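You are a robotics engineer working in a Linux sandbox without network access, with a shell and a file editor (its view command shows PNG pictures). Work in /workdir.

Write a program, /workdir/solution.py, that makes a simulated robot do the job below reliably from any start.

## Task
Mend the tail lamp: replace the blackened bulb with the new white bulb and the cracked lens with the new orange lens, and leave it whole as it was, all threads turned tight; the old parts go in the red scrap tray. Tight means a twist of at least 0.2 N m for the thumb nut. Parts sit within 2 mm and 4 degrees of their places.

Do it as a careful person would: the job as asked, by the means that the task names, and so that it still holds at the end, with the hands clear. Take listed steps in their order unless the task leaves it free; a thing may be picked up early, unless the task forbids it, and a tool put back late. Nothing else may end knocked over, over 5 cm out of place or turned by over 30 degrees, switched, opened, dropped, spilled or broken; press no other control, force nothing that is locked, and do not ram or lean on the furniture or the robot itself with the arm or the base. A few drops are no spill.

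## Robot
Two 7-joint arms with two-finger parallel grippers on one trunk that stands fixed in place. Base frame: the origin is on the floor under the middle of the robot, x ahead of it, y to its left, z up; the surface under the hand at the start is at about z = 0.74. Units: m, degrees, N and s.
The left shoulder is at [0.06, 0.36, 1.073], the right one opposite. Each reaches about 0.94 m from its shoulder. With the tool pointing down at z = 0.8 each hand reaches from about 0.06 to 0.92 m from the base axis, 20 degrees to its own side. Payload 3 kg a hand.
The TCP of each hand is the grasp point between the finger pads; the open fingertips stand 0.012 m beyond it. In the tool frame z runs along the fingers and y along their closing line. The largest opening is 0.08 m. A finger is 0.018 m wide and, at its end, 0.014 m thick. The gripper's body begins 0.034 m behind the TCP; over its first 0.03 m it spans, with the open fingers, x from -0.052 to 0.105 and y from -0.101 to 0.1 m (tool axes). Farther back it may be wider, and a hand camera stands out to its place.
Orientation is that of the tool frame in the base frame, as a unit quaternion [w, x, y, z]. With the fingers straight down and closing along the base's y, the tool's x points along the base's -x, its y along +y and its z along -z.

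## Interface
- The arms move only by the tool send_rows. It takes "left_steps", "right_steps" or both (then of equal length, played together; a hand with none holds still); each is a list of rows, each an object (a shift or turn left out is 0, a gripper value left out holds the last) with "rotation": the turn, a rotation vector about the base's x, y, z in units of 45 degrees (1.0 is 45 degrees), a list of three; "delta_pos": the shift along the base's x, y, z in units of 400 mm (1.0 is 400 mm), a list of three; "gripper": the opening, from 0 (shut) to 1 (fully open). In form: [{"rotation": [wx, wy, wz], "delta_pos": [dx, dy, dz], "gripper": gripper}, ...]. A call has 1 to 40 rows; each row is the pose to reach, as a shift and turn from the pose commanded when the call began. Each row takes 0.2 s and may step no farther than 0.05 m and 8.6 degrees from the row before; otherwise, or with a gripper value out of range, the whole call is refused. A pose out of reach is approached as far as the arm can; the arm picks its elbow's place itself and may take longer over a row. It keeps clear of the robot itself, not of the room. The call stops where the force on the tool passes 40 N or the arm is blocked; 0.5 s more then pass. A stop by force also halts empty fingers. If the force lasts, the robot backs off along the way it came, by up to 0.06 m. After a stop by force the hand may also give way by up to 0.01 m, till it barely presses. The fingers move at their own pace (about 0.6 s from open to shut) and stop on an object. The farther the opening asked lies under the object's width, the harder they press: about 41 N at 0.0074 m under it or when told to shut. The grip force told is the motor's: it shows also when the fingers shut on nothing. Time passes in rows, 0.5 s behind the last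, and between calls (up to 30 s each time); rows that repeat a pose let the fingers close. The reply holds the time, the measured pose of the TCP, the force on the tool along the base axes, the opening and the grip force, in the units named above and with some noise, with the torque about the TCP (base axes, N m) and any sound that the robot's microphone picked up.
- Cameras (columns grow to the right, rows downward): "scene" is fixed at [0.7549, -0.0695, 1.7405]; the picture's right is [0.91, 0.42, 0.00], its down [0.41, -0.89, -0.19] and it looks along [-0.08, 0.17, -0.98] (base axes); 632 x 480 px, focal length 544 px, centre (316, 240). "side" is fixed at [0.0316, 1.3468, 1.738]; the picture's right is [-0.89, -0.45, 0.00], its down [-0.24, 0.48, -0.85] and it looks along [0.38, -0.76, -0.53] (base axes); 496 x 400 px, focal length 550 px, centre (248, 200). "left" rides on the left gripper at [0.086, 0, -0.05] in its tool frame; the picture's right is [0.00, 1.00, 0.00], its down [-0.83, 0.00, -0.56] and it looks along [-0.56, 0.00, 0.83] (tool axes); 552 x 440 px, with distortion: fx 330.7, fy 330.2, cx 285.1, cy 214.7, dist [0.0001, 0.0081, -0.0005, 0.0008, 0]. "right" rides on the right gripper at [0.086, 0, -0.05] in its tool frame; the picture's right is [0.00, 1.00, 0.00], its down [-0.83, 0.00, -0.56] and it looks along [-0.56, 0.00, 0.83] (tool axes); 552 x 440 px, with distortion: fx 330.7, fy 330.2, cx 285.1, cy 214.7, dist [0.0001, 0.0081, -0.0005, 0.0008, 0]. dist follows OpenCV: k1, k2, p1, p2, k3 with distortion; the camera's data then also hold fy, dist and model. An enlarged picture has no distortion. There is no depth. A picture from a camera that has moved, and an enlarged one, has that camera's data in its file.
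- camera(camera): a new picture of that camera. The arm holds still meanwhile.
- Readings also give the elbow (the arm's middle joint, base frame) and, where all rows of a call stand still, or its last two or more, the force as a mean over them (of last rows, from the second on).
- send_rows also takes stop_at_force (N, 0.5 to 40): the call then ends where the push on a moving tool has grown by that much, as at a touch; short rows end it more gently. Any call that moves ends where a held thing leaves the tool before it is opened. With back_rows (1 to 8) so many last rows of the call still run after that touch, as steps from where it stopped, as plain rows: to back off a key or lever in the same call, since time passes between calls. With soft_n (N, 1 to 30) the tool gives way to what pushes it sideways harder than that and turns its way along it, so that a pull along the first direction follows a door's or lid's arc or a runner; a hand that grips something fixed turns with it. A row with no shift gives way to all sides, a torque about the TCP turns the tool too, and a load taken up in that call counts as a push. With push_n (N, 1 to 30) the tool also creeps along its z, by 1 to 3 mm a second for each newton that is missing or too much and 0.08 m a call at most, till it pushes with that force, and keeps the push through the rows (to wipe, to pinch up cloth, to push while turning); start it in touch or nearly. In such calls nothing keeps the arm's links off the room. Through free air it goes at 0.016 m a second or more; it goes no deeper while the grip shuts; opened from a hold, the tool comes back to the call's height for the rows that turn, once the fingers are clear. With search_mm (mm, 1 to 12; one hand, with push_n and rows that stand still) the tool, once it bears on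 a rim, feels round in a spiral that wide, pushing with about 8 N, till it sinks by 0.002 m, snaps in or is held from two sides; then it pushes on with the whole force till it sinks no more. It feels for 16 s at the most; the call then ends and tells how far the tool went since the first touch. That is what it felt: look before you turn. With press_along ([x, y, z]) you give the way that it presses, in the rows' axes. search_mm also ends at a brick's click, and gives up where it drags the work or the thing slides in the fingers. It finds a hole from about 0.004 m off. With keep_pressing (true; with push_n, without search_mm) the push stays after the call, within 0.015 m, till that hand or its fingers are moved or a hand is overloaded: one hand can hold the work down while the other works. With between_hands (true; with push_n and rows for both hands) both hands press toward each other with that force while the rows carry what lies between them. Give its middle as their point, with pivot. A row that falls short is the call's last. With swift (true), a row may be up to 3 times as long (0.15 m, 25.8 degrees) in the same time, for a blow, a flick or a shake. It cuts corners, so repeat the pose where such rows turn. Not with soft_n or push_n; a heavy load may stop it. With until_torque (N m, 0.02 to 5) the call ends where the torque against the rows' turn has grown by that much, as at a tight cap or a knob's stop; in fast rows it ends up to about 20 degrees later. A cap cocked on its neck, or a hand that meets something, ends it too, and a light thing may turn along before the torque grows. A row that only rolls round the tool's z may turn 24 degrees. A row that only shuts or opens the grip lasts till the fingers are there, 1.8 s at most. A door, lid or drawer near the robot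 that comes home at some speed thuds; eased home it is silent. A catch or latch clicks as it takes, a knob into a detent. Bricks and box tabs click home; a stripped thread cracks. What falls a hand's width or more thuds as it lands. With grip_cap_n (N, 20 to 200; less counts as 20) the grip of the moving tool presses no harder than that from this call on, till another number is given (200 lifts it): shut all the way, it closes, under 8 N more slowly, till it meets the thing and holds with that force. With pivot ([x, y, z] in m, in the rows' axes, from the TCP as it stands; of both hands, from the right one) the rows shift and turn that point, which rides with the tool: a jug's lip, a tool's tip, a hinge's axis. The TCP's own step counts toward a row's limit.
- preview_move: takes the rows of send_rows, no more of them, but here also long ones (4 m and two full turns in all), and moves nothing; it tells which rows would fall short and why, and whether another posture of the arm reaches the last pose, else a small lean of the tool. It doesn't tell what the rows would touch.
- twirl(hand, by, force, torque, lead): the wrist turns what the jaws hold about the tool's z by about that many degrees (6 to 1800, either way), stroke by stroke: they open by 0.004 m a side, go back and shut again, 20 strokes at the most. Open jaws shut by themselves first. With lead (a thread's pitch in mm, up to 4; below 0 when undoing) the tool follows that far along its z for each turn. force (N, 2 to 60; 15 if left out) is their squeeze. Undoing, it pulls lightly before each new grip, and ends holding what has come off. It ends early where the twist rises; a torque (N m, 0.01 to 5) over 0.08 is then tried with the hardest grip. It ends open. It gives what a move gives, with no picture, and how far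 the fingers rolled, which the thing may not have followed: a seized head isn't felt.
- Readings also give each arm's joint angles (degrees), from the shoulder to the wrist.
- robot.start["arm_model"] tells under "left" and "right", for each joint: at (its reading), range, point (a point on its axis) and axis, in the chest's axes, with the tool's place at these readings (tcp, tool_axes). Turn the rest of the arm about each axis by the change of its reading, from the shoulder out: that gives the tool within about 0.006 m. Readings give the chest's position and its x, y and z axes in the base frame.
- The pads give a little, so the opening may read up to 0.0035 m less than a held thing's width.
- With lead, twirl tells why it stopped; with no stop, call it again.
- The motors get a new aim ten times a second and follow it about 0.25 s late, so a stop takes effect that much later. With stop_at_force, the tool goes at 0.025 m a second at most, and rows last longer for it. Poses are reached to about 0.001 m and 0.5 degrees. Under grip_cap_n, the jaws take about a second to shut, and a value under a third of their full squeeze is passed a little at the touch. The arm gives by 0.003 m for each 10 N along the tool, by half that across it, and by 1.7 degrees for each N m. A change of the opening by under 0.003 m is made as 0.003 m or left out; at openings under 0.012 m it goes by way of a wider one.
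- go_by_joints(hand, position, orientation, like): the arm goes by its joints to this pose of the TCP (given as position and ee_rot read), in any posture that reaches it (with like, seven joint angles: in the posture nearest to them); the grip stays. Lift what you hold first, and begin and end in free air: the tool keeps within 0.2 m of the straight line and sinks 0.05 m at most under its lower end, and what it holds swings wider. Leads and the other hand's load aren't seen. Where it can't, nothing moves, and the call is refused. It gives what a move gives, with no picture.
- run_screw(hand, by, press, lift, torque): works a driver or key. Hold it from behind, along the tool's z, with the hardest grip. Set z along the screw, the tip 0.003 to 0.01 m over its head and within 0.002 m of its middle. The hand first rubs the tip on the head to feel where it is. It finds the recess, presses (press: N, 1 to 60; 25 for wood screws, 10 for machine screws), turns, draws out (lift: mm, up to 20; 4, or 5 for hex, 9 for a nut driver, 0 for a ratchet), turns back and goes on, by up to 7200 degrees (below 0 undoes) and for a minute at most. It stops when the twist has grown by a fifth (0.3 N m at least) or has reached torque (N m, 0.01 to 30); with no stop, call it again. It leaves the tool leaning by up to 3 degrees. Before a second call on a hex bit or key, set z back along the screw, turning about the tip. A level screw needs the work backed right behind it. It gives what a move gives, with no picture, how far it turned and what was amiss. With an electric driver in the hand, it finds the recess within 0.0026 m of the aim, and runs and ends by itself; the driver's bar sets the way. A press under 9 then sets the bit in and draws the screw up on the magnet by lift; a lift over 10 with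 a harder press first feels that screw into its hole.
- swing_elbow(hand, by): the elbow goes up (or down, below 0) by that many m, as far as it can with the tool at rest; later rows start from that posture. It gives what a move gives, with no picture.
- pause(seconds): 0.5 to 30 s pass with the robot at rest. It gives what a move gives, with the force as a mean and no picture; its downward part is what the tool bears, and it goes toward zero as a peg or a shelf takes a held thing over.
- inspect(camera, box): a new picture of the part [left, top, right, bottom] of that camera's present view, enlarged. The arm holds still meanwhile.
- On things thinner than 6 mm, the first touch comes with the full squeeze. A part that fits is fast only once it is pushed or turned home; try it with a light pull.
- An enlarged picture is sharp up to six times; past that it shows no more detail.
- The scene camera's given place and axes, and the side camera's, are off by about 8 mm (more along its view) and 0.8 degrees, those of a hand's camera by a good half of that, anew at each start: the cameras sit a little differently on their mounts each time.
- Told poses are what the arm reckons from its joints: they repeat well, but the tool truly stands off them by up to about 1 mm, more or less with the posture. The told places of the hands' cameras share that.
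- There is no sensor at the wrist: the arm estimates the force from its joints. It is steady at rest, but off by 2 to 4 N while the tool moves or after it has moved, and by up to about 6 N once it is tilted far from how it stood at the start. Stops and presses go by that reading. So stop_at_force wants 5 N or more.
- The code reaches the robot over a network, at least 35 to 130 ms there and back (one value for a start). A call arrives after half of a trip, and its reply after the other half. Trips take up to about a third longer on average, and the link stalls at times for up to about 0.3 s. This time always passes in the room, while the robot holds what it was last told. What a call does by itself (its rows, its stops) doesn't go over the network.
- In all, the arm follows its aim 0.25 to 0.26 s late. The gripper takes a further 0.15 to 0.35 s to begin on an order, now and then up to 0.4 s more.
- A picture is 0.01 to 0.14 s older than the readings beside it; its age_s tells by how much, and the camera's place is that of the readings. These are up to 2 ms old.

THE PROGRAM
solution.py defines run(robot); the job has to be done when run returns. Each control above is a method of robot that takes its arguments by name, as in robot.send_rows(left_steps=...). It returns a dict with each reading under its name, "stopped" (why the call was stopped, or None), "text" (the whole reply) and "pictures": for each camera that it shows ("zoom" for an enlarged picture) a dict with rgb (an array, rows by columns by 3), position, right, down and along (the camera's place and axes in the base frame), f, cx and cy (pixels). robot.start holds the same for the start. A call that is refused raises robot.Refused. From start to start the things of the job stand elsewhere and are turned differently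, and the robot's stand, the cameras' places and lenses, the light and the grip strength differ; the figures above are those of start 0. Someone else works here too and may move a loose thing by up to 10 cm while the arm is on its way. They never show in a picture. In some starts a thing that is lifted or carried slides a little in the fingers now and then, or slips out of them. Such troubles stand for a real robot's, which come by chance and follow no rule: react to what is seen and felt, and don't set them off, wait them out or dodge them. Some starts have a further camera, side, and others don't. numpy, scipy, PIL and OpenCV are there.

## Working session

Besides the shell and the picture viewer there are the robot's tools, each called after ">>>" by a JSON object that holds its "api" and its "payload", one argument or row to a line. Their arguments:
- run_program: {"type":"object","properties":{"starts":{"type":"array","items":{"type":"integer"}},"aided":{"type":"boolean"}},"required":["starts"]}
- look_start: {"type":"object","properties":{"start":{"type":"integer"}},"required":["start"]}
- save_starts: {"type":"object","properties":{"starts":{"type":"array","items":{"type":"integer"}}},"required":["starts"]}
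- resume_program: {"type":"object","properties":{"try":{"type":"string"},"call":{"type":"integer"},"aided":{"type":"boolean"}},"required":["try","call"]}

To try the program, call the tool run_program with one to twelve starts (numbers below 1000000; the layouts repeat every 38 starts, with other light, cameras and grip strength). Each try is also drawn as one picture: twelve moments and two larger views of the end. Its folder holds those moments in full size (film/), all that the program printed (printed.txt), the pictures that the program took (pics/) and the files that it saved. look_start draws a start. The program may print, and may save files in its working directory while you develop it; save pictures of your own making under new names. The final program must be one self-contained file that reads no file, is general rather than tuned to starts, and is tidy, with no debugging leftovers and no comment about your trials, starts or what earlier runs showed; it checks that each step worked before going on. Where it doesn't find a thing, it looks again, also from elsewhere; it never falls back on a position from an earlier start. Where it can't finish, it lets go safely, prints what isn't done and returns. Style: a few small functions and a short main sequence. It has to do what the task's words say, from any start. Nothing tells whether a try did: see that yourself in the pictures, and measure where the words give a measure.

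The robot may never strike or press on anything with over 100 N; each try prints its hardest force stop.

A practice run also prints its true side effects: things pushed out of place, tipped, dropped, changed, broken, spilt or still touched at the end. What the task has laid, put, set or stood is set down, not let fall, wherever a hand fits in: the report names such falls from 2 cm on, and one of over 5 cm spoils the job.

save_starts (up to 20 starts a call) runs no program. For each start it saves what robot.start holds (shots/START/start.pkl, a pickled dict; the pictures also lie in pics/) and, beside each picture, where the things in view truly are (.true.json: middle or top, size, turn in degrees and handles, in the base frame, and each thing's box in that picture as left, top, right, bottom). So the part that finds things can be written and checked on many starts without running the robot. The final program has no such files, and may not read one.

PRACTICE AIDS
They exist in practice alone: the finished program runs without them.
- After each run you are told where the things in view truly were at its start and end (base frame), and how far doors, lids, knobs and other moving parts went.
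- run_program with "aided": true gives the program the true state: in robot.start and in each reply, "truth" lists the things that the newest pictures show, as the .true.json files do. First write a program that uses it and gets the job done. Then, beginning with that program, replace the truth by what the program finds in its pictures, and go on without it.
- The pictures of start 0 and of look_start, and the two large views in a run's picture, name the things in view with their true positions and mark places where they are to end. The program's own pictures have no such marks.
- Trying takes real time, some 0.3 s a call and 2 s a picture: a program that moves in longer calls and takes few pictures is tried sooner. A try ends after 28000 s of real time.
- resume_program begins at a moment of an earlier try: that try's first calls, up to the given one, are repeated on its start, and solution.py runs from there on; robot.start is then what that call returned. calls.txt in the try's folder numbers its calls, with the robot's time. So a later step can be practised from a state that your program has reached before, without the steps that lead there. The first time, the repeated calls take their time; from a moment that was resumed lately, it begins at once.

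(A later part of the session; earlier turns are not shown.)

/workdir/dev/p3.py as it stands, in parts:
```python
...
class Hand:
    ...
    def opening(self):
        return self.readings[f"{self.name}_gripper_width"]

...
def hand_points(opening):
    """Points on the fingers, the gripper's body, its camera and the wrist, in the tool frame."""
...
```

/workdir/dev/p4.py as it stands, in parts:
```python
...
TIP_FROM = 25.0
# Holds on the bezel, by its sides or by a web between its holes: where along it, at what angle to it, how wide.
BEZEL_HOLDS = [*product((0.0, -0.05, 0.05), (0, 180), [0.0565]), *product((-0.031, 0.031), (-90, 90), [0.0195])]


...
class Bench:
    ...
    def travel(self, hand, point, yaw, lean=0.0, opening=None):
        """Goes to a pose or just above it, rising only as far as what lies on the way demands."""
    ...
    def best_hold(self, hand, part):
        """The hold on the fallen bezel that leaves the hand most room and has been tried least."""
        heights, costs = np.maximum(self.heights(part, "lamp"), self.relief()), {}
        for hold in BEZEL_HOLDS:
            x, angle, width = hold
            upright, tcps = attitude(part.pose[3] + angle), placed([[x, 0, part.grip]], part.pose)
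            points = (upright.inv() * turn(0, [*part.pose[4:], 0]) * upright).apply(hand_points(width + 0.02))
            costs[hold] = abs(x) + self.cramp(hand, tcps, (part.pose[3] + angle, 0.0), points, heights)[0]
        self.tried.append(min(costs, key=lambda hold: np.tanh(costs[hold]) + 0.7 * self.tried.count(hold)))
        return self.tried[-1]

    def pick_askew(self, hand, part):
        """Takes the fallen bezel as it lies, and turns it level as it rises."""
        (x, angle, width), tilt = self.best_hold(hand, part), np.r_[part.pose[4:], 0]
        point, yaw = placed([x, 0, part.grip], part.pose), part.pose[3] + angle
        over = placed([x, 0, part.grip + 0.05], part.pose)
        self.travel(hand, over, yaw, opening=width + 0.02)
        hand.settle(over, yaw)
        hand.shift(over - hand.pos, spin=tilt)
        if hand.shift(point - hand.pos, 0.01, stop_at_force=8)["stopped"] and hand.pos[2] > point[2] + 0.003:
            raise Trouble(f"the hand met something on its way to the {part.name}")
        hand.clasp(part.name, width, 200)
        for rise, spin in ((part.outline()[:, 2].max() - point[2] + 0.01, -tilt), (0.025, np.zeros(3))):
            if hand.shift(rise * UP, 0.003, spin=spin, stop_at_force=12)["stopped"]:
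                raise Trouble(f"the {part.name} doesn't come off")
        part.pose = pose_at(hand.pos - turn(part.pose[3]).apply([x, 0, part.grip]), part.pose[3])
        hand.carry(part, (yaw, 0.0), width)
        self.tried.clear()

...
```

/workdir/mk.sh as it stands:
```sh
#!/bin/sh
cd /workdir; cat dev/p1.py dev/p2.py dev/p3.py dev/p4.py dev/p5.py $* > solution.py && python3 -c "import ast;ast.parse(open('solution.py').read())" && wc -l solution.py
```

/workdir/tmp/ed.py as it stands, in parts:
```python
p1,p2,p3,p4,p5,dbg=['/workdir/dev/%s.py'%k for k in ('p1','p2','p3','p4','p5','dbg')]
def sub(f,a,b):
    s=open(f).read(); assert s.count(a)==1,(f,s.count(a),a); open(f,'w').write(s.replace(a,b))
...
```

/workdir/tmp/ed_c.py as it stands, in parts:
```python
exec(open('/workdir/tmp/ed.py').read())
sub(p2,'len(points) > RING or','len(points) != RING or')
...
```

```bash
cd /workdir; cat runs/049_start*/log.txt | grep -E "HOLD|clasp<pick_askew" | sed 's/  */ /g' | awk '/HOLD/{h=$2 $3 $4} /clasp/{for(i=1;i<=NF;i++) if($i=="w") print h, $(i+1)}' | sort | awk '{a[$1]=a[$1]" "$2} END{for(k in a) print k, a[k]}'; grep -B5 "met something" runs/049_start2287/log.txt | cut -c1-200 | sed 's/  */ /g'
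```

```text
(-0.05,0,0.0565)  0.0566 0.0566 0.0566 0.0566 0.0566 0.0567 0.0568 0.0568 0.0568 0.0568
(-0.031,-90,0.0195)  0.0155 0.0155 0.0156 0.0156 0.0156 0.0156 0.0156 0.0156 0.0156 0.0156 0.0156 0.0156 0.0156 0.0156 0.0156 0.0156 0.0157 0.0158 0.0158 0.0158
(0.031,90,0.0195)  0.0155 0.0155 0.0156 0.0156 0.0156 0.0156 0.0156 0.0156 0.0158 0.0158
(0.031,-90,0.0195)  0.0155 0.0155 0.0156 0.0156 0.0156 0.0156 0.0156 0.0156 0.0156 0.0156 0.0156 0.0156 0.0157 0.0158 0.0158 0.0158
(0.0,0,0.0565)  0.0566 0.0567 0.0568 0.0568
(-0.031,90,0.0195)  0.0156 0.0156 0.0156 0.0156 0.0156 0.0156 0.0156 0.0156 0.0156 0.0156 0.0156 0.0156 0.0158 0.0158 0.0158 0.0158
(0.05,180,0.0565)  0.0568
(-0.05,180,0.0565)  0.0566
SEARCHED search_lamp bezel 0.34 [ 0.5668 0.2238 0.768 -474.9345 1.9184 2.9329] true [0.607, 0.19, 0.758] -115.0 29 #220
SEARCHED search_askew bezel 0.74 [ 0.6042 0.19 0.7485 -115.0227 7.606 17.0684] true [0.607, 0.19, 0.758] -115.0 29 #224
HOLD (-0.05, 0, 0.0565) [ 0.6042 0.19 0.7485 -115.0227 7.606 17.0684]
 543.3 #229 l shift<pick_askew<retrieve [0.6435 0.2274 0.8088] [-115.3 0.5] F [0.0, 1.5, -0.3] Tz 0.1 w 0.0767 j3 31 
 545.9 #230 l shift<pick_askew<retrieve [0.6322 0.2323 0.768 ] [-115.2 0.5] F [0.7, -0.2, 1.1] Tz 0.08 w 0.0767 j3 29 stopped in row 5 (left hand): the force on the tool changed by as much 
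Trying to recover the bezel: the hand met something on its way to the bezel
--
SEARCHED search_lamp bezel 0.29 [ 0.5803 0.2105 0.7874 -474.9169 -1.3421 -3.5792] true [0.607, 0.19, 0.758] -115.0 29 #237
SEARCHED search_askew bezel 0.98 [ 0.6046 0.1898 0.7528 -114.8987 12.4274 26.4888] true [0.607, 0.19, 0.758] -115.0 29 #241
HOLD (-0.05, 180, 0.0565) [ 0.6046 0.1898 0.7528 -114.8987 12.4274 26.4888]
 577.4 #246 l shift<pick_askew<retrieve [0.6541 0.2221 0.8085] [65. 0.2] F [-0.1, 1.2, 0.4] Tz 0.18 w 0.0767 j3 9 
 580.0 #247 l shift<pick_askew<retrieve [0.6377 0.2298 0.7762] [65.1 0. ] F [1.1, 1.1, 2.6] Tz 0.08 w 0.0763 j3 9 stopped in row 5 (left hand): the force on the tool changed by as much 
Trying to recover the bezel: the hand met something on its way to the bezel
```

```bash
cd /workdir; sed -i 's/(-90, 90), \[0.0195\])/(-90, 90), [0.016])/' dev/p4.py; python3 - <<'EOF'
exec(open('/workdir/tmp/ed.py').read())
sub(p4,"hand_points(width + 0.02))","hand_points(min(width + 0.028, 0.075)))")
sub(p4,"self.travel(hand, over, yaw, opening=width + 0.02)","self.travel(hand, over, yaw, opening=min(width + 0.028, 0.075))")
s=open('dev/p4.py').read()
s=s.replace("hand_points(min(width + 0.028, 0.075)))","hand_points(opening))").replace("opening=min(width + 0.028, 0.075))","opening=opening)")
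s=s.replace("x, angle, width = hold","x, angle, _, opening = hold").replace("(x, angle, width), tilt =","(x, angle, width, opening), tilt =")
s=s.replace('''# Holds on the bezel, by its sides or by a web between its holes: where along it, at what angle to it, how wide.
BEZEL_HOLDS = [*product((0.0, -0.05, 0.05), (0, 180), [0.0565]), *product((-0.031, 0.031), (-90, 90), [0.016])]
''','''# Holds on the bezel, by its sides or by a web between its holes: place along it, angle to it, width, opening.
BEZEL_HOLDS = [*product((0.0, -0.05, 0.05), (0, 180), [0.0565], [0.075]),
               *product((-0.031, 0.031), (-90, 90), [0.016], [0.044])]
''')
open('dev/p4.py','w').write(s)
EOF
./mk.sh dev/dbg.py dev/x4.py; awk 'length>120' dev/p?.py; grep -n "BEZEL_HOLDS" -A1 dev/p4.py
```

```text
1679 solution.py
10:BEZEL_HOLDS = [*product((0.0, -0.05, 0.05), (0, 180), [0.0565], [0.075]),
11-               *product((-0.031, 0.031), (-90, 90), [0.016], [0.044])]
--
470:        for hold in BEZEL_HOLDS:
471-            x, angle, _, opening = hold
```

>>> {"api": "run_program", "payload": {
  "starts": [2312,2284,2287,2306,2314,2317],
  "aided": true
}}

```text
start 2312: the program ran to its end; ended at 795 s after 398 calls; force stops 0; side effects: none; picture: runs/050_start2312/film.png
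truly, at the start (base frame, m): tail lamp body middle [0.605, 0.054, 0.766], turned -77.0 degrees; orange lens middle [0.54, 0.247, 0.76], turned 13.0 degrees; red lens middle [0.605, 0.054, 0.782], turned -77.0 degrees; white lens middle [0.619, -0.006, 0.782], turned -77.0 degrees; chrome bezel middle [0.605, 0.054, 0.773], turned -77.0 degrees; white bulb middle [0.78, 0.258, 0.751], turned 3.0 degrees; thumb nut middle [0.581, 0.157, 0.786], turned -77.0 degrees; thumb nut middle [0.629, -0.049, 0.786], turned -77.0 degrees; cracked lens middle [0.591, 0.114, 0.782], turned -77.0 degrees; red scrap tray inside top [0.67, -0.205, 0.744], turned -90.0 degrees; red scrap tray middle [0.67, -0.205, 0.755], turned -90.0 degrees; drilled block middle [0.69, 0.385, 0.749], turned -90.0 degrees
truly, at the end (base frame, m): tail lamp body middle [0.605, 0.053, 0.766], turned -77.0 degrees; orange lens middle [0.471, 0.294, 0.76], turned -4.0 degrees; red lens middle [0.606, 0.053, 0.782], turned -77.0 degrees; white lens middle [0.62, -0.007, 0.782], turned -77.0 degrees; chrome bezel middle [0.586, 0.417, 0.745], turned -77.0 degrees; white bulb middle [0.78, 0.258, 0.751], turned 3.0 degrees; thumb nut middle [0.658, 0.254, 0.747], turned -101.0 degrees; thumb nut middle [0.511, -0.081, 0.747], turned 14.0 degrees; cracked lens middle [0.591, 0.113, 0.782], turned -75.0 degrees; red scrap tray inside top [0.67, -0.205, 0.744], turned -90.0 degrees; drilled block middle [0.69, 0.385, 0.749], turned -90.0 degrees
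FORCED 0.762 8 #129
FORCED 0.745 0 #165
FORCED 0.745 0 #201
FORCED 0.755 9 #239
FORCED 0.748 6 #277
FORCED 0.748 1 #313
FORCED 0.756 5 #351
Trying to recover the bezel: the bezel slipped out of the fingers
Not done: loosen the blackened bulb; scrap the blackened bulb; fit the new bulb; fit the new lens; put the bezel back; screw a thumb nut tight; screw a thumb nut tight; put the lamp back

start 2284: the program ran to its end; ended at 1203 s after 581 calls; force stops 0; side effects: none; picture: runs/050_start2284/film.png
truly, at the start (base frame, m): tail lamp body middle [0.531, 0.089, 0.766], turned -81.0 degrees; orange lens middle [0.677, 0.112, 0.76], turned -179.0 degrees; red lens middle [0.531, 0.089, 0.782], turned -81.0 degrees; white lens middle [0.54, 0.027, 0.782], turned -81.0 degrees; chrome bezel middle [0.531, 0.089, 0.773], turned -81.0 degrees; white bulb middle [0.705, 0.293, 0.751], turned 113.0 degrees; thumb nut middle [0.515, 0.193, 0.786], turned -81.0 degrees; thumb nut middle [0.547, -0.016, 0.786], turned -81.0 degrees; cracked lens middle [0.521, 0.15, 0.782], turned -81.0 degrees; red scrap tray inside top [0.67, -0.155, 0.744], turned -90.0 degrees; red scrap tray middle [0.67, -0.155, 0.755], turned -90.0 degrees; drilled block middle [0.69, 0.435, 0.749], turned -90.0 degrees
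truly, at the end (base frame, m): tail lamp body middle [0.531, 0.09, 0.766], turned -81.0 degrees; orange lens middle [0.677, 0.112, 0.76], turned -179.0 degrees; red lens middle [0.53, 0.09, 0.782], turned -73.0 degrees; white lens middle [0.541, 0.028, 0.782], turned -81.0 degrees; chrome bezel middle [0.561, 0.208, 0.761], turned -73.0 degrees; white bulb middle [0.705, 0.293, 0.751], turned 113.0 degrees; thumb nut middle [0.519, 0.299, 0.747], turned -73.0 degrees; thumb nut middle [0.525, -0.154, 0.747], turned -48.0 degrees; cracked lens middle [0.521, 0.151, 0.782], turned -81.0 degrees; red scrap tray inside top [0.67, -0.155, 0.744], turned -90.0 degrees; drilled block middle [0.69, 0.435, 0.749], turned -90.0 degrees
FORCED 0.745 0 #148
FORCED 0.76 8 #186
FORCED 0.758 30 #218
FORCED 0.766 56 #258
Trying to recover the bezel: the hand met something on its way to the bezel
FORCED 0.759 31 #336
FORCED 0.761 37 #376
Trying to recover the bezel: the bezel has fallen and isn't to be seen
Trying to recover the bezel: the bezel has fallen and isn't to be seen
Trying to recover the bezel: the bezel has fallen and isn't to be seen
Trying to recover the bezel: the bezel has fallen and isn't to be seen
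Trying to recover the bezel: the bezel has fallen and isn't to be seen
Trying to recover the bezel: the bezel has fallen and isn't to be seen
Trying to recover the bezel: the bezel has fallen and isn't to be seen
Not done: loosen the blackened bulb; scrap the blackened bulb; fit the new bulb; fit the new lens; put the bezel back; screw a thumb nut tight; screw a thumb nut tight; put the lamp back

start 2287: the program ran to its end; ended at 817 s after 407 calls; force stops 0; side effects: none; picture: runs/050_start2287/film.png
truly, at the start (base frame, m): tail lamp body middle [0.541, 0.177, 0.766], turned -153.0 degrees; orange lens middle [0.456, 0.345, 0.76], turned -86.0 degrees; red lens middle [0.541, 0.177, 0.782], turned -153.0 degrees; white lens middle [0.486, 0.149, 0.782], turned -153.0 degrees; chrome bezel middle [0.541, 0.177, 0.773], turned -153.0 degrees; white bulb middle [0.495, 0.448, 0.751], turned -111.0 degrees; thumb nut middle [0.635, 0.226, 0.786], turned -153.0 degrees; thumb nut middle [0.446, 0.128, 0.786], turned -153.0 degrees; cracked lens middle [0.596, 0.206, 0.782], turned -153.0 degrees; red scrap tray inside top [0.62, -0.155, 0.744], turned -90.0 degrees; red scrap tray middle [0.62, -0.155, 0.755], turned -90.0 degrees; drilled block middle [0.64, 0.435, 0.749], turned -90.0 degrees; tail lamp leaflet middle [0.872, 0.197, 0.873], turned -104.0 degrees
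truly, at the end (base frame, m): tail lamp body middle [0.527, 0.157, 0.766], turned -114.0 degrees; orange lens middle [0.456, 0.345, 0.76], turned -86.0 degrees; red lens middle [0.526, 0.157, 0.782], turned -114.0 degrees; white lens middle [0.501, 0.1, 0.782], turned -114.0 degrees; chrome bezel middle [0.691, 0.281, 0.745], turned -114.0 degrees; white bulb middle [0.495, 0.448, 0.751], turned -111.0 degrees; thumb nut middle [0.555, 0.37, 0.747], turned -115.0 degrees; thumb nut middle [0.495, -0.096, 0.747], turned -116.0 degrees; cracked lens middle [0.552, 0.214, 0.782], turned -112.0 degrees; red scrap tray inside top [0.62, -0.155, 0.744], turned -90.0 degrees; drilled block middle [0.64, 0.435, 0.749], turned -90.0 degrees
FORCED 0.745 0 #140
FORCED 0.748 175 #181
FORCED 0.781 163 #219
FORCED 0.745 180 #260
FORCED 0.748 175 #300
FORCED 0.745 0 #342
FORCED 0.756 5 #384
Not done: loosen the blackened bulb; scrap the blackened bulb; fit the new bulb; fit the new lens; put the bezel back; screw a thumb nut tight; screw a thumb nut tight; put the lamp back

start 2306: the program ran to its end; ended at 849 s after 424 calls; force stops 0; side effects: none; picture: runs/050_start2306/film.png
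truly, at the start (base frame, m): tail lamp body middle [0.675, -0.071, 0.766], turned -109.0 degrees; orange lens middle [0.6, 0.294, 0.76], turned -90.0 degrees; red lens middle [0.675, -0.071, 0.782], turned -109.0 degrees; white lens middle [0.655, -0.13, 0.782], turned -109.0 degrees; chrome bezel middle [0.675, -0.071, 0.773], turned -109.0 degrees; white bulb middle [0.499, 0.053, 0.751], turned 67.0 degrees; thumb nut middle [0.71, 0.029, 0.786], turned -109.0 degrees; thumb nut middle [0.64, -0.172, 0.786], turned -109.0 degrees; cracked lens middle [0.695, -0.013, 0.782], turned -109.0 degrees; red scrap tray inside top [0.67, -0.305, 0.744], turned -90.0 degrees; red scrap tray middle [0.67, -0.305, 0.755], turned -90.0 degrees; drilled block middle [0.69, 0.285, 0.749], turned -90.0 degrees; tail lamp leaflet middle [0.965, -0.025, 0.873], turned -99.0 degrees
truly, at the end (base frame, m): 
FORCED 0.745 180 #161
FORCED 0.745 180 #199
FORCED 0.745 180 #239
FORCED 0.745 180 #279
FORCED 0.759 170 #317
FORCED 0.745 180 #357
FORCED 0.759 170 #396
Not done: loosen the blackened bulb; scrap the blackened bulb; fit the new bulb; fit the new lens; put the bezel back; screw a thumb nut tight; screw a thumb nut tight; put the lamp back

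start 2314: the program ran to its end; ended at 767 s after 380 calls; force stops 0; side effects: none; picture: runs/050_start2314/film.png
truly, at the start (base frame, m): tail lamp body middle [0.573, 0.174, 0.766], turned -23.0 degrees; orange lens middle [0.477, 0.408, 0.76], turned 125.0 degrees; red lens middle [0.574, 0.174, 0.782], turned -23.0 degrees; white lens middle [0.63, 0.15, 0.782], turned -23.0 degrees; chrome bezel middle [0.574, 0.174, 0.773], turned -23.0 degrees; white bulb middle [0.536, 0.348, 0.751], turned -135.0 degrees; thumb nut middle [0.476, 0.216, 0.786], turned -23.0 degrees; thumb nut middle [0.671, 0.132, 0.786], turned -23.0 degrees; cracked lens middle [0.517, 0.198, 0.782], turned -23.0 degrees; red scrap tray inside top [0.62, -0.155, 0.744], turned -90.0 degrees; drilled block middle [0.596, 0.414, 0.749], turned -91.0 degrees; red scrap tray middle [0.62, -0.155, 0.755], turned -90.0 degrees
truly, at the end (base frame, m): tail lamp body middle [0.574, 0.161, 0.766], turned -65.0 degrees; orange lens middle [0.477, 0.408, 0.76], turned 125.0 degrees; red lens middle [0.574, 0.161, 0.782], turned -65.0 degrees; white lens middle [0.6, 0.104, 0.782], turned -65.0 degrees; chrome bezel middle [0.676, 0.519, 0.745], turned -64.0 degrees; white bulb middle [0.536, 0.348, 0.751], turned -135.0 degrees; thumb nut middle [0.673, 0.274, 0.752], turned 91.0 degrees; thumb nut middle [0.465, -0.021, 0.747], turned -42.0 degrees; cracked lens middle [0.548, 0.217, 0.782], turned -65.0 degrees; red scrap tray inside top [0.62, -0.155, 0.744], turned -90.0 degrees; drilled block middle [0.596, 0.414, 0.749], turned -91.0 degrees
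FORCED 0.756 8 #142
FORCED 0.745 0 #177
FORCED 0.758 9 #213
FORCED 0.755 22 #248
FORCED 0.745 0 #284
FORCED 0.759 6 #323
FORCED 0.755 10 #357
Not done: loosen the blackened bulb; scrap the blackened bulb; fit the new bulb; fit the new lens; put the bezel back; screw a thumb nut tight; screw a thumb nut tight; put the lamp back

start 2317: the program ran to its end; ended at 893 s after 449 calls; force stops 0; side effects: lamp bulb0 on the floor; picture: runs/050_start2317/film.png
truly, at the start (base frame, m): tail lamp body middle [0.67, 0.042, 0.766], turned -76.0 degrees; orange lens middle [0.651, 0.3, 0.76], turned 168.0 degrees; red lens middle [0.67, 0.042, 0.782], turned -76.0 degrees; white lens middle [0.685, -0.018, 0.782], turned -76.0 degrees; chrome bezel middle [0.67, 0.042, 0.773], turned -76.0 degrees; white bulb middle [0.713, 0.419, 0.751], turned 71.0 degrees; thumb nut middle [0.643, 0.145, 0.786], turned -76.0 degrees; thumb nut middle [0.696, -0.06, 0.786], turned -76.0 degrees; cracked lens middle [0.654, 0.102, 0.782], turned -76.0 degrees; red scrap tray inside top [0.854, 0.092, 0.744], turned -164.0 degrees; drilled block middle [0.84, 0.335, 0.749], turned -90.0 degrees
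truly, at the end (base frame, m): tail lamp body middle [0.67, 0.045, 0.766], turned -76.0 degrees; orange lens middle [0.643, 0.281, 0.76], turned 169.0 degrees; red lens middle [0.67, 0.045, 0.782], turned -72.0 degrees; white lens middle [0.686, -0.015, 0.782], turned -76.0 degrees; chrome bezel middle [0.765, 0.295, 0.745], turned 80.0 degrees; white bulb middle [0.661, 0.699, 0.011], turned -62.0 degrees; thumb nut middle [0.677, 0.264, 0.748], turned -18.0 degrees; thumb nut middle [0.656, 0.364, 0.75], turned 160.0 degrees; cracked lens middle [0.655, 0.105, 0.782], turned -76.0 degrees; red scrap tray inside top [0.854, 0.091, 0.744], turned -163.0 degrees
FORCED 0.761 8 #131
FORCED 0.75 2 #167
FORCED 0.755 21 #204
Trying to recover the bezel: the bezel doesn't come off
Trying to recover the bezel: the hand met something on its way to the bezel
Trying to recover the bezel: the hand met something on its way to the bezel
Trying to recover the bezel: the hand met something on its way to the bezel
Trying to recover the bezel: the hand met something on its way to the bezel
FORCED 0.745 0 #312
FORCED 0.748 6 #348
FORCED 0.745 0 #382
FORCED 0.753 7 #418
Not done: loosen the blackened bulb; scrap the blackened bulb; fit the new bulb; fit the new lens; put the bezel back; screw a thumb nut tight; screw a thumb nut tight; put the lamp back
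```

```bash
cd /workdir && ls && cat mk.sh && wc -l dev/*.py && ls runs | tail -20
```

```text
clean_v1.py
dev
dev_034
dev_040
dev_047
mk.sh
pics
res.sh
runs
shots
solution.py
start0
tmp
#!/bin/sh
cd /workdir; cat dev/p1.py dev/p2.py dev/p3.py dev/p4.py dev/p5.py $* > solution.py && python3 -c "import ast;ast.parse(open('solution.py').read())" && wc -l solution.py
   113 dev/dbg.py
    17 dev/e1.py
    17 dev/e10.py
    16 dev/e11.py
    17 dev/e12.py
    34 dev/e13.py
    27 dev/e14.py
    17 dev/e2.py
    20 dev/e3.py
    39 dev/e4.py
    15 dev/e5.py
    14 dev/e6.py
    20 dev/e7.py
    17 dev/e8.py
    24 dev/e9.py
    52 dev/lib0.py
    69 dev/lib1.py
    69 dev/lib2.py
   174 dev/p1.py
   146 dev/p2.py
   385 dev/p3.py
   521 dev/p4.py
   302 dev/p5.py
    20 dev/x1.py
    17 dev/x2.py
    21 dev/x3.py
    38 dev/x4.py
  2221 total
048_start2281
048_start2284
048_start2287
048_start2306
048_start2312
048_start2313
048_start2314
048_start2317
049_start2284
049_start2287
049_start2306
049_start2312
049_start2314
049_start2317
050_start2284
050_start2287
050_start2306
050_start2312
050_start2314
050_start2317
```

```bash
cd /workdir && cat dev/p1.py dev/p2.py
```

```text
"""Mends the tail lamp: new bulb and new lens in, the old ones into the scrap tray."""
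from contextlib import suppress
from dataclasses import dataclass, field
from itertools import product

import cv2
import numpy as np
from scipy import ndimage
from scipy.spatial.transform import Rotation

UP = np.array([0.0, 0.0, 1.0])
TABLE = 0.74
TABLE_RGB = np.array([96.0, 114.0, 130.0])
RING = 32


class Trouble(Exception):
    """A step didn't go as it should."""


# ---------------------------------------------------------------- geometry

def unit(degrees):
    return np.array([np.cos(np.radians(degrees)), np.sin(np.radians(degrees)), 0.0])


def heading(vector):
    return np.degrees(np.arctan2(vector[1], vector[0]))


def wrap(degrees):
    return (degrees + 180) % 360 - 180


def at(point, z):
    return np.array([point[0], point[1], z])


def apart(a, b):
    return np.hypot(a[0] - b[0], a[1] - b[1])


def turn(yaw, tilt=(0, 0, 0)):
    """A turn about the vertical, then a tilt (a level rotation vector), both in degrees."""
    return Rotation.from_rotvec(tilt, degrees=True) * Rotation.from_euler("z", yaw, degrees=True)


def attitude(yaw, lean=0.0):
    """The tool pointing down and leaning toward the heading yaw; its camera is on the opposite side."""
    return Rotation.from_euler("yz", [180 - lean, yaw], degrees=True)


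def placed(points, pose):
    """Points of a thing at its pose: x, y, z of its foot, yaw, tilt about x and about y."""
    return turn(pose[3], [*pose[4:], 0]).apply(points) + pose[:3]


def pose_at(point, yaw=0.0):
    return np.array([*point[:3], yaw, 0.0, 0.0])


def in_place(pose, goal, distance=0.012, angle=6):
    return apart(pose, goal) < distance and abs(wrap(pose[3] - goal[3])) < angle


def ring(radius, z, x=0.0, count=RING):
    angles = np.linspace(0, 2 * np.pi, count, endpoint=False)
    return np.c_[x + radius * np.cos(angles), radius * np.sin(angles), np.full(count, z)]


def disc(radius, z, x=0.0):
    return np.vstack([ring(radius, z, x, 12), ring(radius * 0.6, z, x, 8)])


def lathe(profile, x=0.0):
    return np.vstack([ring(radius, z, x) for radius, z in profile])


def slab(length, width, corner, *heights):
    arc = ring(corner, 0.0, count=24)[:7] + [length / 2 - corner, width / 2 - corner, 0]
    rim = np.vstack([arc * [x, y, 1] for x in (1, -1) for y in (1, -1)])
    return np.vstack([rim + z * UP for z in heights])


def grid(xs, ys, zs):
    return np.stack(np.meshgrid(xs, ys, zs, indexing="ij"), -1).reshape(-1, 3)


def frame(length, width, z):
    xs, ys = np.linspace(-length / 2, length / 2, 9), np.linspace(-width / 2, width / 2, 5)
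    return np.vstack([grid(xs, ys[[0, -1]], [z]), grid(xs[[0, -1]], ys[1:-1], [z])])


def subdivided(corners, step):
    """A way through these poses (x, y, z, yaw, lean) in steps that the arm accepts."""
    legs = [corners[:1]]
    for start, end in zip(corners, corners[1:]):
        count = max(np.linalg.norm((end - start)[:3]) / step, np.linalg.norm((end - start)[3:]) / 7.5)
        legs.append(np.linspace(start, end, int(np.ceil(count)) + 1)[1:])
    return np.vstack(legs)


# ---------------------------------------------------------------- seeing

def finger_solids(opening):
    """Both fingers as convex pieces in the tool frame."""
    sections = [(0.0125, -0.001, 0.0150), (-0.011, -0.001, 0.0165), (-0.012, 0.004, 0.0185), (-0.045, 0.012, 0.034)]
    cuts = [grid([-0.0105, 0.0105], [opening / 2 + inner, opening / 2 + outer], [z]) for z, inner, outer in sections]
    return [np.vstack(cuts[k:k + 2]) * [1, side, 1] for side in (1, -1) for k in (0, 2)]


def colour_masks(rgb):
    hue, saturation, value = cv2.split(cv2.cvtColor(rgb / 255, cv2.COLOR_RGB2HSV))
    hue = wrap(hue)
    blueness = (rgb[..., 2] - rgb[..., 0]) / (rgb[..., 2] + rgb[..., 0] + 8)
    table = (blueness > 0.07) & (blueness < 0.27) & (abs(hue + 152) < 25) & (value > 0.16)
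    warm = (hue > 17) & (hue < 65) & (saturation > 0.33)
    orange = warm & (hue < 34) & (saturation > 0.68)
    red = (abs(hue) < 15) & (saturation > 0.35)
    return {"table": table, "thing": ~table, "warm": warm, "cool": ~warm, "red": red, "not red": ~red,
            "orange": orange, "tan": warm & ~orange, "brass": warm & (hue > 37),
            "pale": (saturation < 0.17) & (value > 0.36) & ~table, "dark": (value < 0.3) & (saturation < 0.35) & ~table}


class View:
    """One picture of a hand's camera, undistorted and balanced on the table's colour."""

    def __init__(self, hand, picture, see_load=False):
        self.hand, self.tool, self.tcp = hand, hand.rot, hand.pos
        self.axes = np.array([picture["right"], picture["down"], picture["along"]], float)
        self.place = np.array(picture["position"], float)
        self.focal = np.array([picture["f"], picture.get("fy", picture["f"])])
        self.centre = np.array([picture["cx"], picture["cy"]])
        matrix = np.vstack([np.c_[np.diag(self.focal), self.centre], UP])
        maps = cv2.initUndistortRectifyMap(matrix, np.array(picture.get("dist", [0.0] * 5)), None, matrix,
                                           picture["rgb"].shape[1::-1], cv2.CV_32FC1)
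        rgb = cv2.remap(np.float32(picture["rgb"]), *maps, cv2.INTER_LINEAR, borderMode=cv2.BORDER_REPLICATE)
        if hand.gain is None:
            hand.gain = table_gain(rgb)
        rgb = cv2.GaussianBlur(np.float32(rgb * hand.gain), (0, 0), 0.8)
        self.shades = rgb @ np.float32([[0.2, 1, 0], [0.2, -1, 1], [0.2, 0, -1]])
        clear = np.ones(rgb.shape[:2], np.uint8)
        for solid in finger_solids(hand.opening) + ([] if see_load else hand.load_solids()):
            corners = self.pixels(self.tool.apply(solid) + self.tcp)
            cv2.fillConvexPoly(clear, cv2.convexHull(np.int32(corners)), 0)
        margin = 5 if hand.mount.any() else 35
        self.clear = np.pad(cv2.erode(clear, np.ones((margin, margin), np.uint8))[4:-4, 4:-4], 4) > 0
        self.colours = {name: mask & self.clear for name, mask in colour_masks(rgb).items()}

    def pixels(self, points, mount=None):
        mount = self.hand.mount if mount is None else mount
        axes = Rotation.from_rotvec(mount[3:], degrees=True).as_matrix()
        local = ((points - self.place) @ self.axes.T - mount[:3]) @ axes
        return local[..., :2] / np.maximum(local[..., 2:], 0.005) * self.focal + self.centre

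    def index(self, pixels):
        last = np.array(self.clear.shape[::-1]) - 1
        columns, rows = np.moveaxis(np.clip(np.rint(pixels), 0, last).astype(int), -1, 0)
        return rows, columns


def table_gain(rgb):
    middle = rgb[100:300, 100:450].reshape(-1, 3)
    blueness = (middle[:, 2] + 4) / (middle[:, 0] + 4)
    return TABLE_RGB / np.median(middle[blueness >= np.percentile(blueness, 50)], 0)


def share(views, colour, points):
    """How much of each set of points (last two axes) shows this colour; hidden points count little."""
    hits = seen = 0
    for view in views:
        index = view.index(view.pixels(points))
        hits, seen = hits + view.colours[colour][index].sum(-1), seen + view.clear[index].sum(-1)
    return hits / np.maximum(seen, 0.6 * points.shape[-2])


@dataclass(eq=False)
class Shape:
    """How a thing looks: colour marks to find it by, and convex solids with their layers to fit it by.

    Least and sure are the shares of the marks and of the outline that have to match. Rest is the height of its
    origin over the table; tilt is how far it has tipped over, with its lower end toward its yaw."""
    round_marks: list
    solids: list
    turning_marks: list = ()
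    period: int = 0
    least: float = 0.45
    sure: float = 0.55
    rest: float = 0.0
    tilt: float = 0.0

    @property
    def points(self):
        return np.vstack([np.zeros(3), *(points for points, _ in self.solids)])


def sifted(views, marks, spots, scores, least, yaw=0.0):
    for colour, points in marks:
        scores = scores * share(views, colour, spots[:, None] + turn(yaw).apply(points))
        spots, scores = spots[scores > least], scores[scores > least]
    return spots, scores


def find(views, shape, near=None, radius=0.13, floor=TABLE, taken=None):
    """The pose at which the shape's marks best match the pictures, away from a place that is taken; or None."""
    low, high = ([0.3, -0.5], [1.05, 0.75]) if near is None else (near[:2] - radius, near[:2] + radius)
    spots = grid(*(np.arange(a, b, 0.003) for a, b in zip(low, high)), [floor + shape.rest])
    if taken is not None:
        spots = spots[apart(spots.T, taken) > 0.018]
    colour, points = shape.round_marks[0]
    spots = spots[share(views, colour, spots[:, None] + points[::7]) > 0]
    candidates = sifted(views, shape.round_marks, spots, 1.0, shape.least)
    best, pose = shape.least, None
    for yaw in range(0, shape.period + 1, 4):
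        spots, scores = sifted(views, shape.turning_marks, *candidates, 0.95 * best, yaw)
        if len(spots) and scores.max() > best:
            best, top = scores.max(), spots[scores.argmax()]
            pose = pose_at(spots[(scores > 0.95 * best) & (np.linalg.norm(spots - top, axis=1) < 0.03)].mean(0), yaw)
    return pose


def outline(view, solids, pose, mount):
    """Points on the visible outlines of the solids, and the outlines' normals in the picture.

    A single ring is a face, which shows only from the side where it runs anticlockwise."""
    hulls = []
    for points, layer in solids:
        pixels = np.float32(view.pixels(placed(points, pose), mount))
        if len(points) != RING or cv2.contourArea(pixels, True) < 0:
            order = cv2.convexHull(pixels, returnPoints=False)[:, 0]
            hulls.append((points[order], pixels[order], layer))
    found, normals = [], []
    for points, pixels, layer in hulls:
        sides = np.roll(pixels, -1, 0) - pixels
        lengths = np.linalg.norm(sides, axis=1) + 1e-9
        ends = np.r_[0, np.cumsum(lengths)]
        stations = np.interp(np.arange(0, ends[-1] - 0.01, max(4, ends[-1] / 400)), ends, np.arange(len(ends)))
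        k, part = stations.astype(int), stations[:, None] % 1
        samples = points[k] + part * (np.roll(points, -1, 0) - points)[k]
        spots = view.pixels(placed(samples, pose), mount)
        keep = view.clear[view.index(spots)]
        for other_points, other, other_layer in hulls:
            if other_points is not points and other_layer >= layer:
                keep &= ~covered(other, spots)
        found.append(samples[keep])
        normals.append((sides[:, ::-1] * [1, -1] / lengths[:, None])[k][keep])
    return np.vstack(found), np.vstack(normals)


def covered(hull, spots, margin=2.0):
    sides = np.roll(hull, -1, 0) - hull
    outward = sides[:, ::-1] * [1, -1] / (np.linalg.norm(sides, axis=1, keepdims=True) + 1e-9)
    return (spots @ outward.T - (hull * outward).sum(1) < margin).all(1)


def edges(view, spots, normals, reach):
    """The clearest colour edge within reach pixels along each normal, and how clear it is."""
    steps = np.arange(-reach - 1, reach + 1.1, 0.5)
    lines = np.float32(spots[:, None] + normals[:, None] * steps[:, None])
    shades = cv2.remap(view.shades, lines[..., 0], lines[..., 1], cv2.INTER_LINEAR, borderMode=cv2.BORDER_REPLICATE)
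    slope = np.linalg.norm(shades[:, 2:] - shades[:, :-2], axis=2) * view.clear[view.index(lines[:, 1:-1])]
    before, middle, after, steps = slope[:, :-2], slope[:, 1:-1], slope[:, 2:], steps[2:-2]
    peaks = middle * (middle >= before) * (middle > after) * (before * after > 0)
    pick = np.arange(len(spots)), (peaks * np.exp(-(steps / reach) ** 2)).argmax(1)
    offset = steps[pick[1]] + 0.25 * (after - before)[pick] / np.maximum((2 * middle - before - after)[pick], 1e-3)
    return spots + normals * np.clip(offset, -reach, reach)[:, None], np.clip((peaks[pick] - 1.5) / 5, 0, 1)


def fit(views, solids, pose, slack, mount_slack=(0,) * 6, reaches=(12, 8, 5, 3, 2, 2)):
    """Moves the pose, and the camera's mount if allowed, till the outlines lie on edges.

    Returns the pose, the mount and the share of the outline that found an edge."""
    start = np.r_[pose, views[0].hand.mount]
    slack = np.r_[slack, mount_slack]
    basis = np.diag(slack)[slack > 0]
    moved, matched = np.zeros(len(basis)), 0.0
    for reach in reaches:
        now, pairs = start + moved @ basis, []
        for view in views:
            points, normals = outline(view, solids, now[:6], now[6:])
            if len(points):
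                pairs.append((view, points, normals,
                              *edges(view, view.pixels(placed(points, now[:6]), now[6:]), normals, reach)))
        if sum(len(pair[1]) for pair in pairs) < 12:
            break
        clarity = np.concatenate([pair[4] for pair in pairs])

        def misses(change):
            state = start + change @ basis
            return np.concatenate([((view.pixels(placed(points, state[:6]), state[6:]) - found) * normals).sum(1)
                                   for view, points, normals, found, _ in pairs])

        miss = misses(moved)
        slopes = np.array([misses(moved + 0.01 * step) - miss for step in np.eye(len(basis))]).T / 0.01
        step = np.zeros(len(basis))
        for _ in range(6):
            weights = 0.2 * clarity / (1 + ((miss + slopes @ step) / (0.35 * reach)) ** 2)
            step = -np.linalg.solve(slopes.T * weights @ slopes + np.eye(len(basis)), slopes.T * weights @ miss + moved)
        moved = moved + step
        matched = np.mean((abs(miss + slopes @ step) < 1.2) & (clarity > 0.3))
    result = start + moved @ basis
    return result[:6], result[6:], matched


def best_fit(views, shape, pose):
    """Fits from the pose, and from round it while that doesn't match well; returns the best pose and its match."""
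    slack = [0.004, 0.004, 0, 6 * bool(shape.period), 0, 0]
    starts = [pose] + [pose + pose_at(0.004 * unit(angle)) for angle in range(0, 360, 90)]
    if shape.period and not shape.turning_marks:
        tries = [fit(views, shape.solids, pose_at(pose, yaw), [0.006, 0.006, 0, 20, 0, 0], reaches=(24, 16, 8, 5, 3, 2))
                 for yaw in range(0, 360, 30)]
        starts = [max(tries, key=lambda result: result[2])[0]]
    best = pose, 0.0
    for reaches in ((12, 8, 5, 3, 2, 2), (6, 4, 3, 2, 2)):
        for start in starts:
            if best[1] < 0.8:
                fine, _, matched = fit(views, shape.solids, start, slack, reaches=reaches)
                best = (fine, matched) if matched > best[1] + 0.03 else best
        starts = [best[0] + pose_at(0.003 * unit(angle)) for angle in range(0, 360, 45)]
    return best
```

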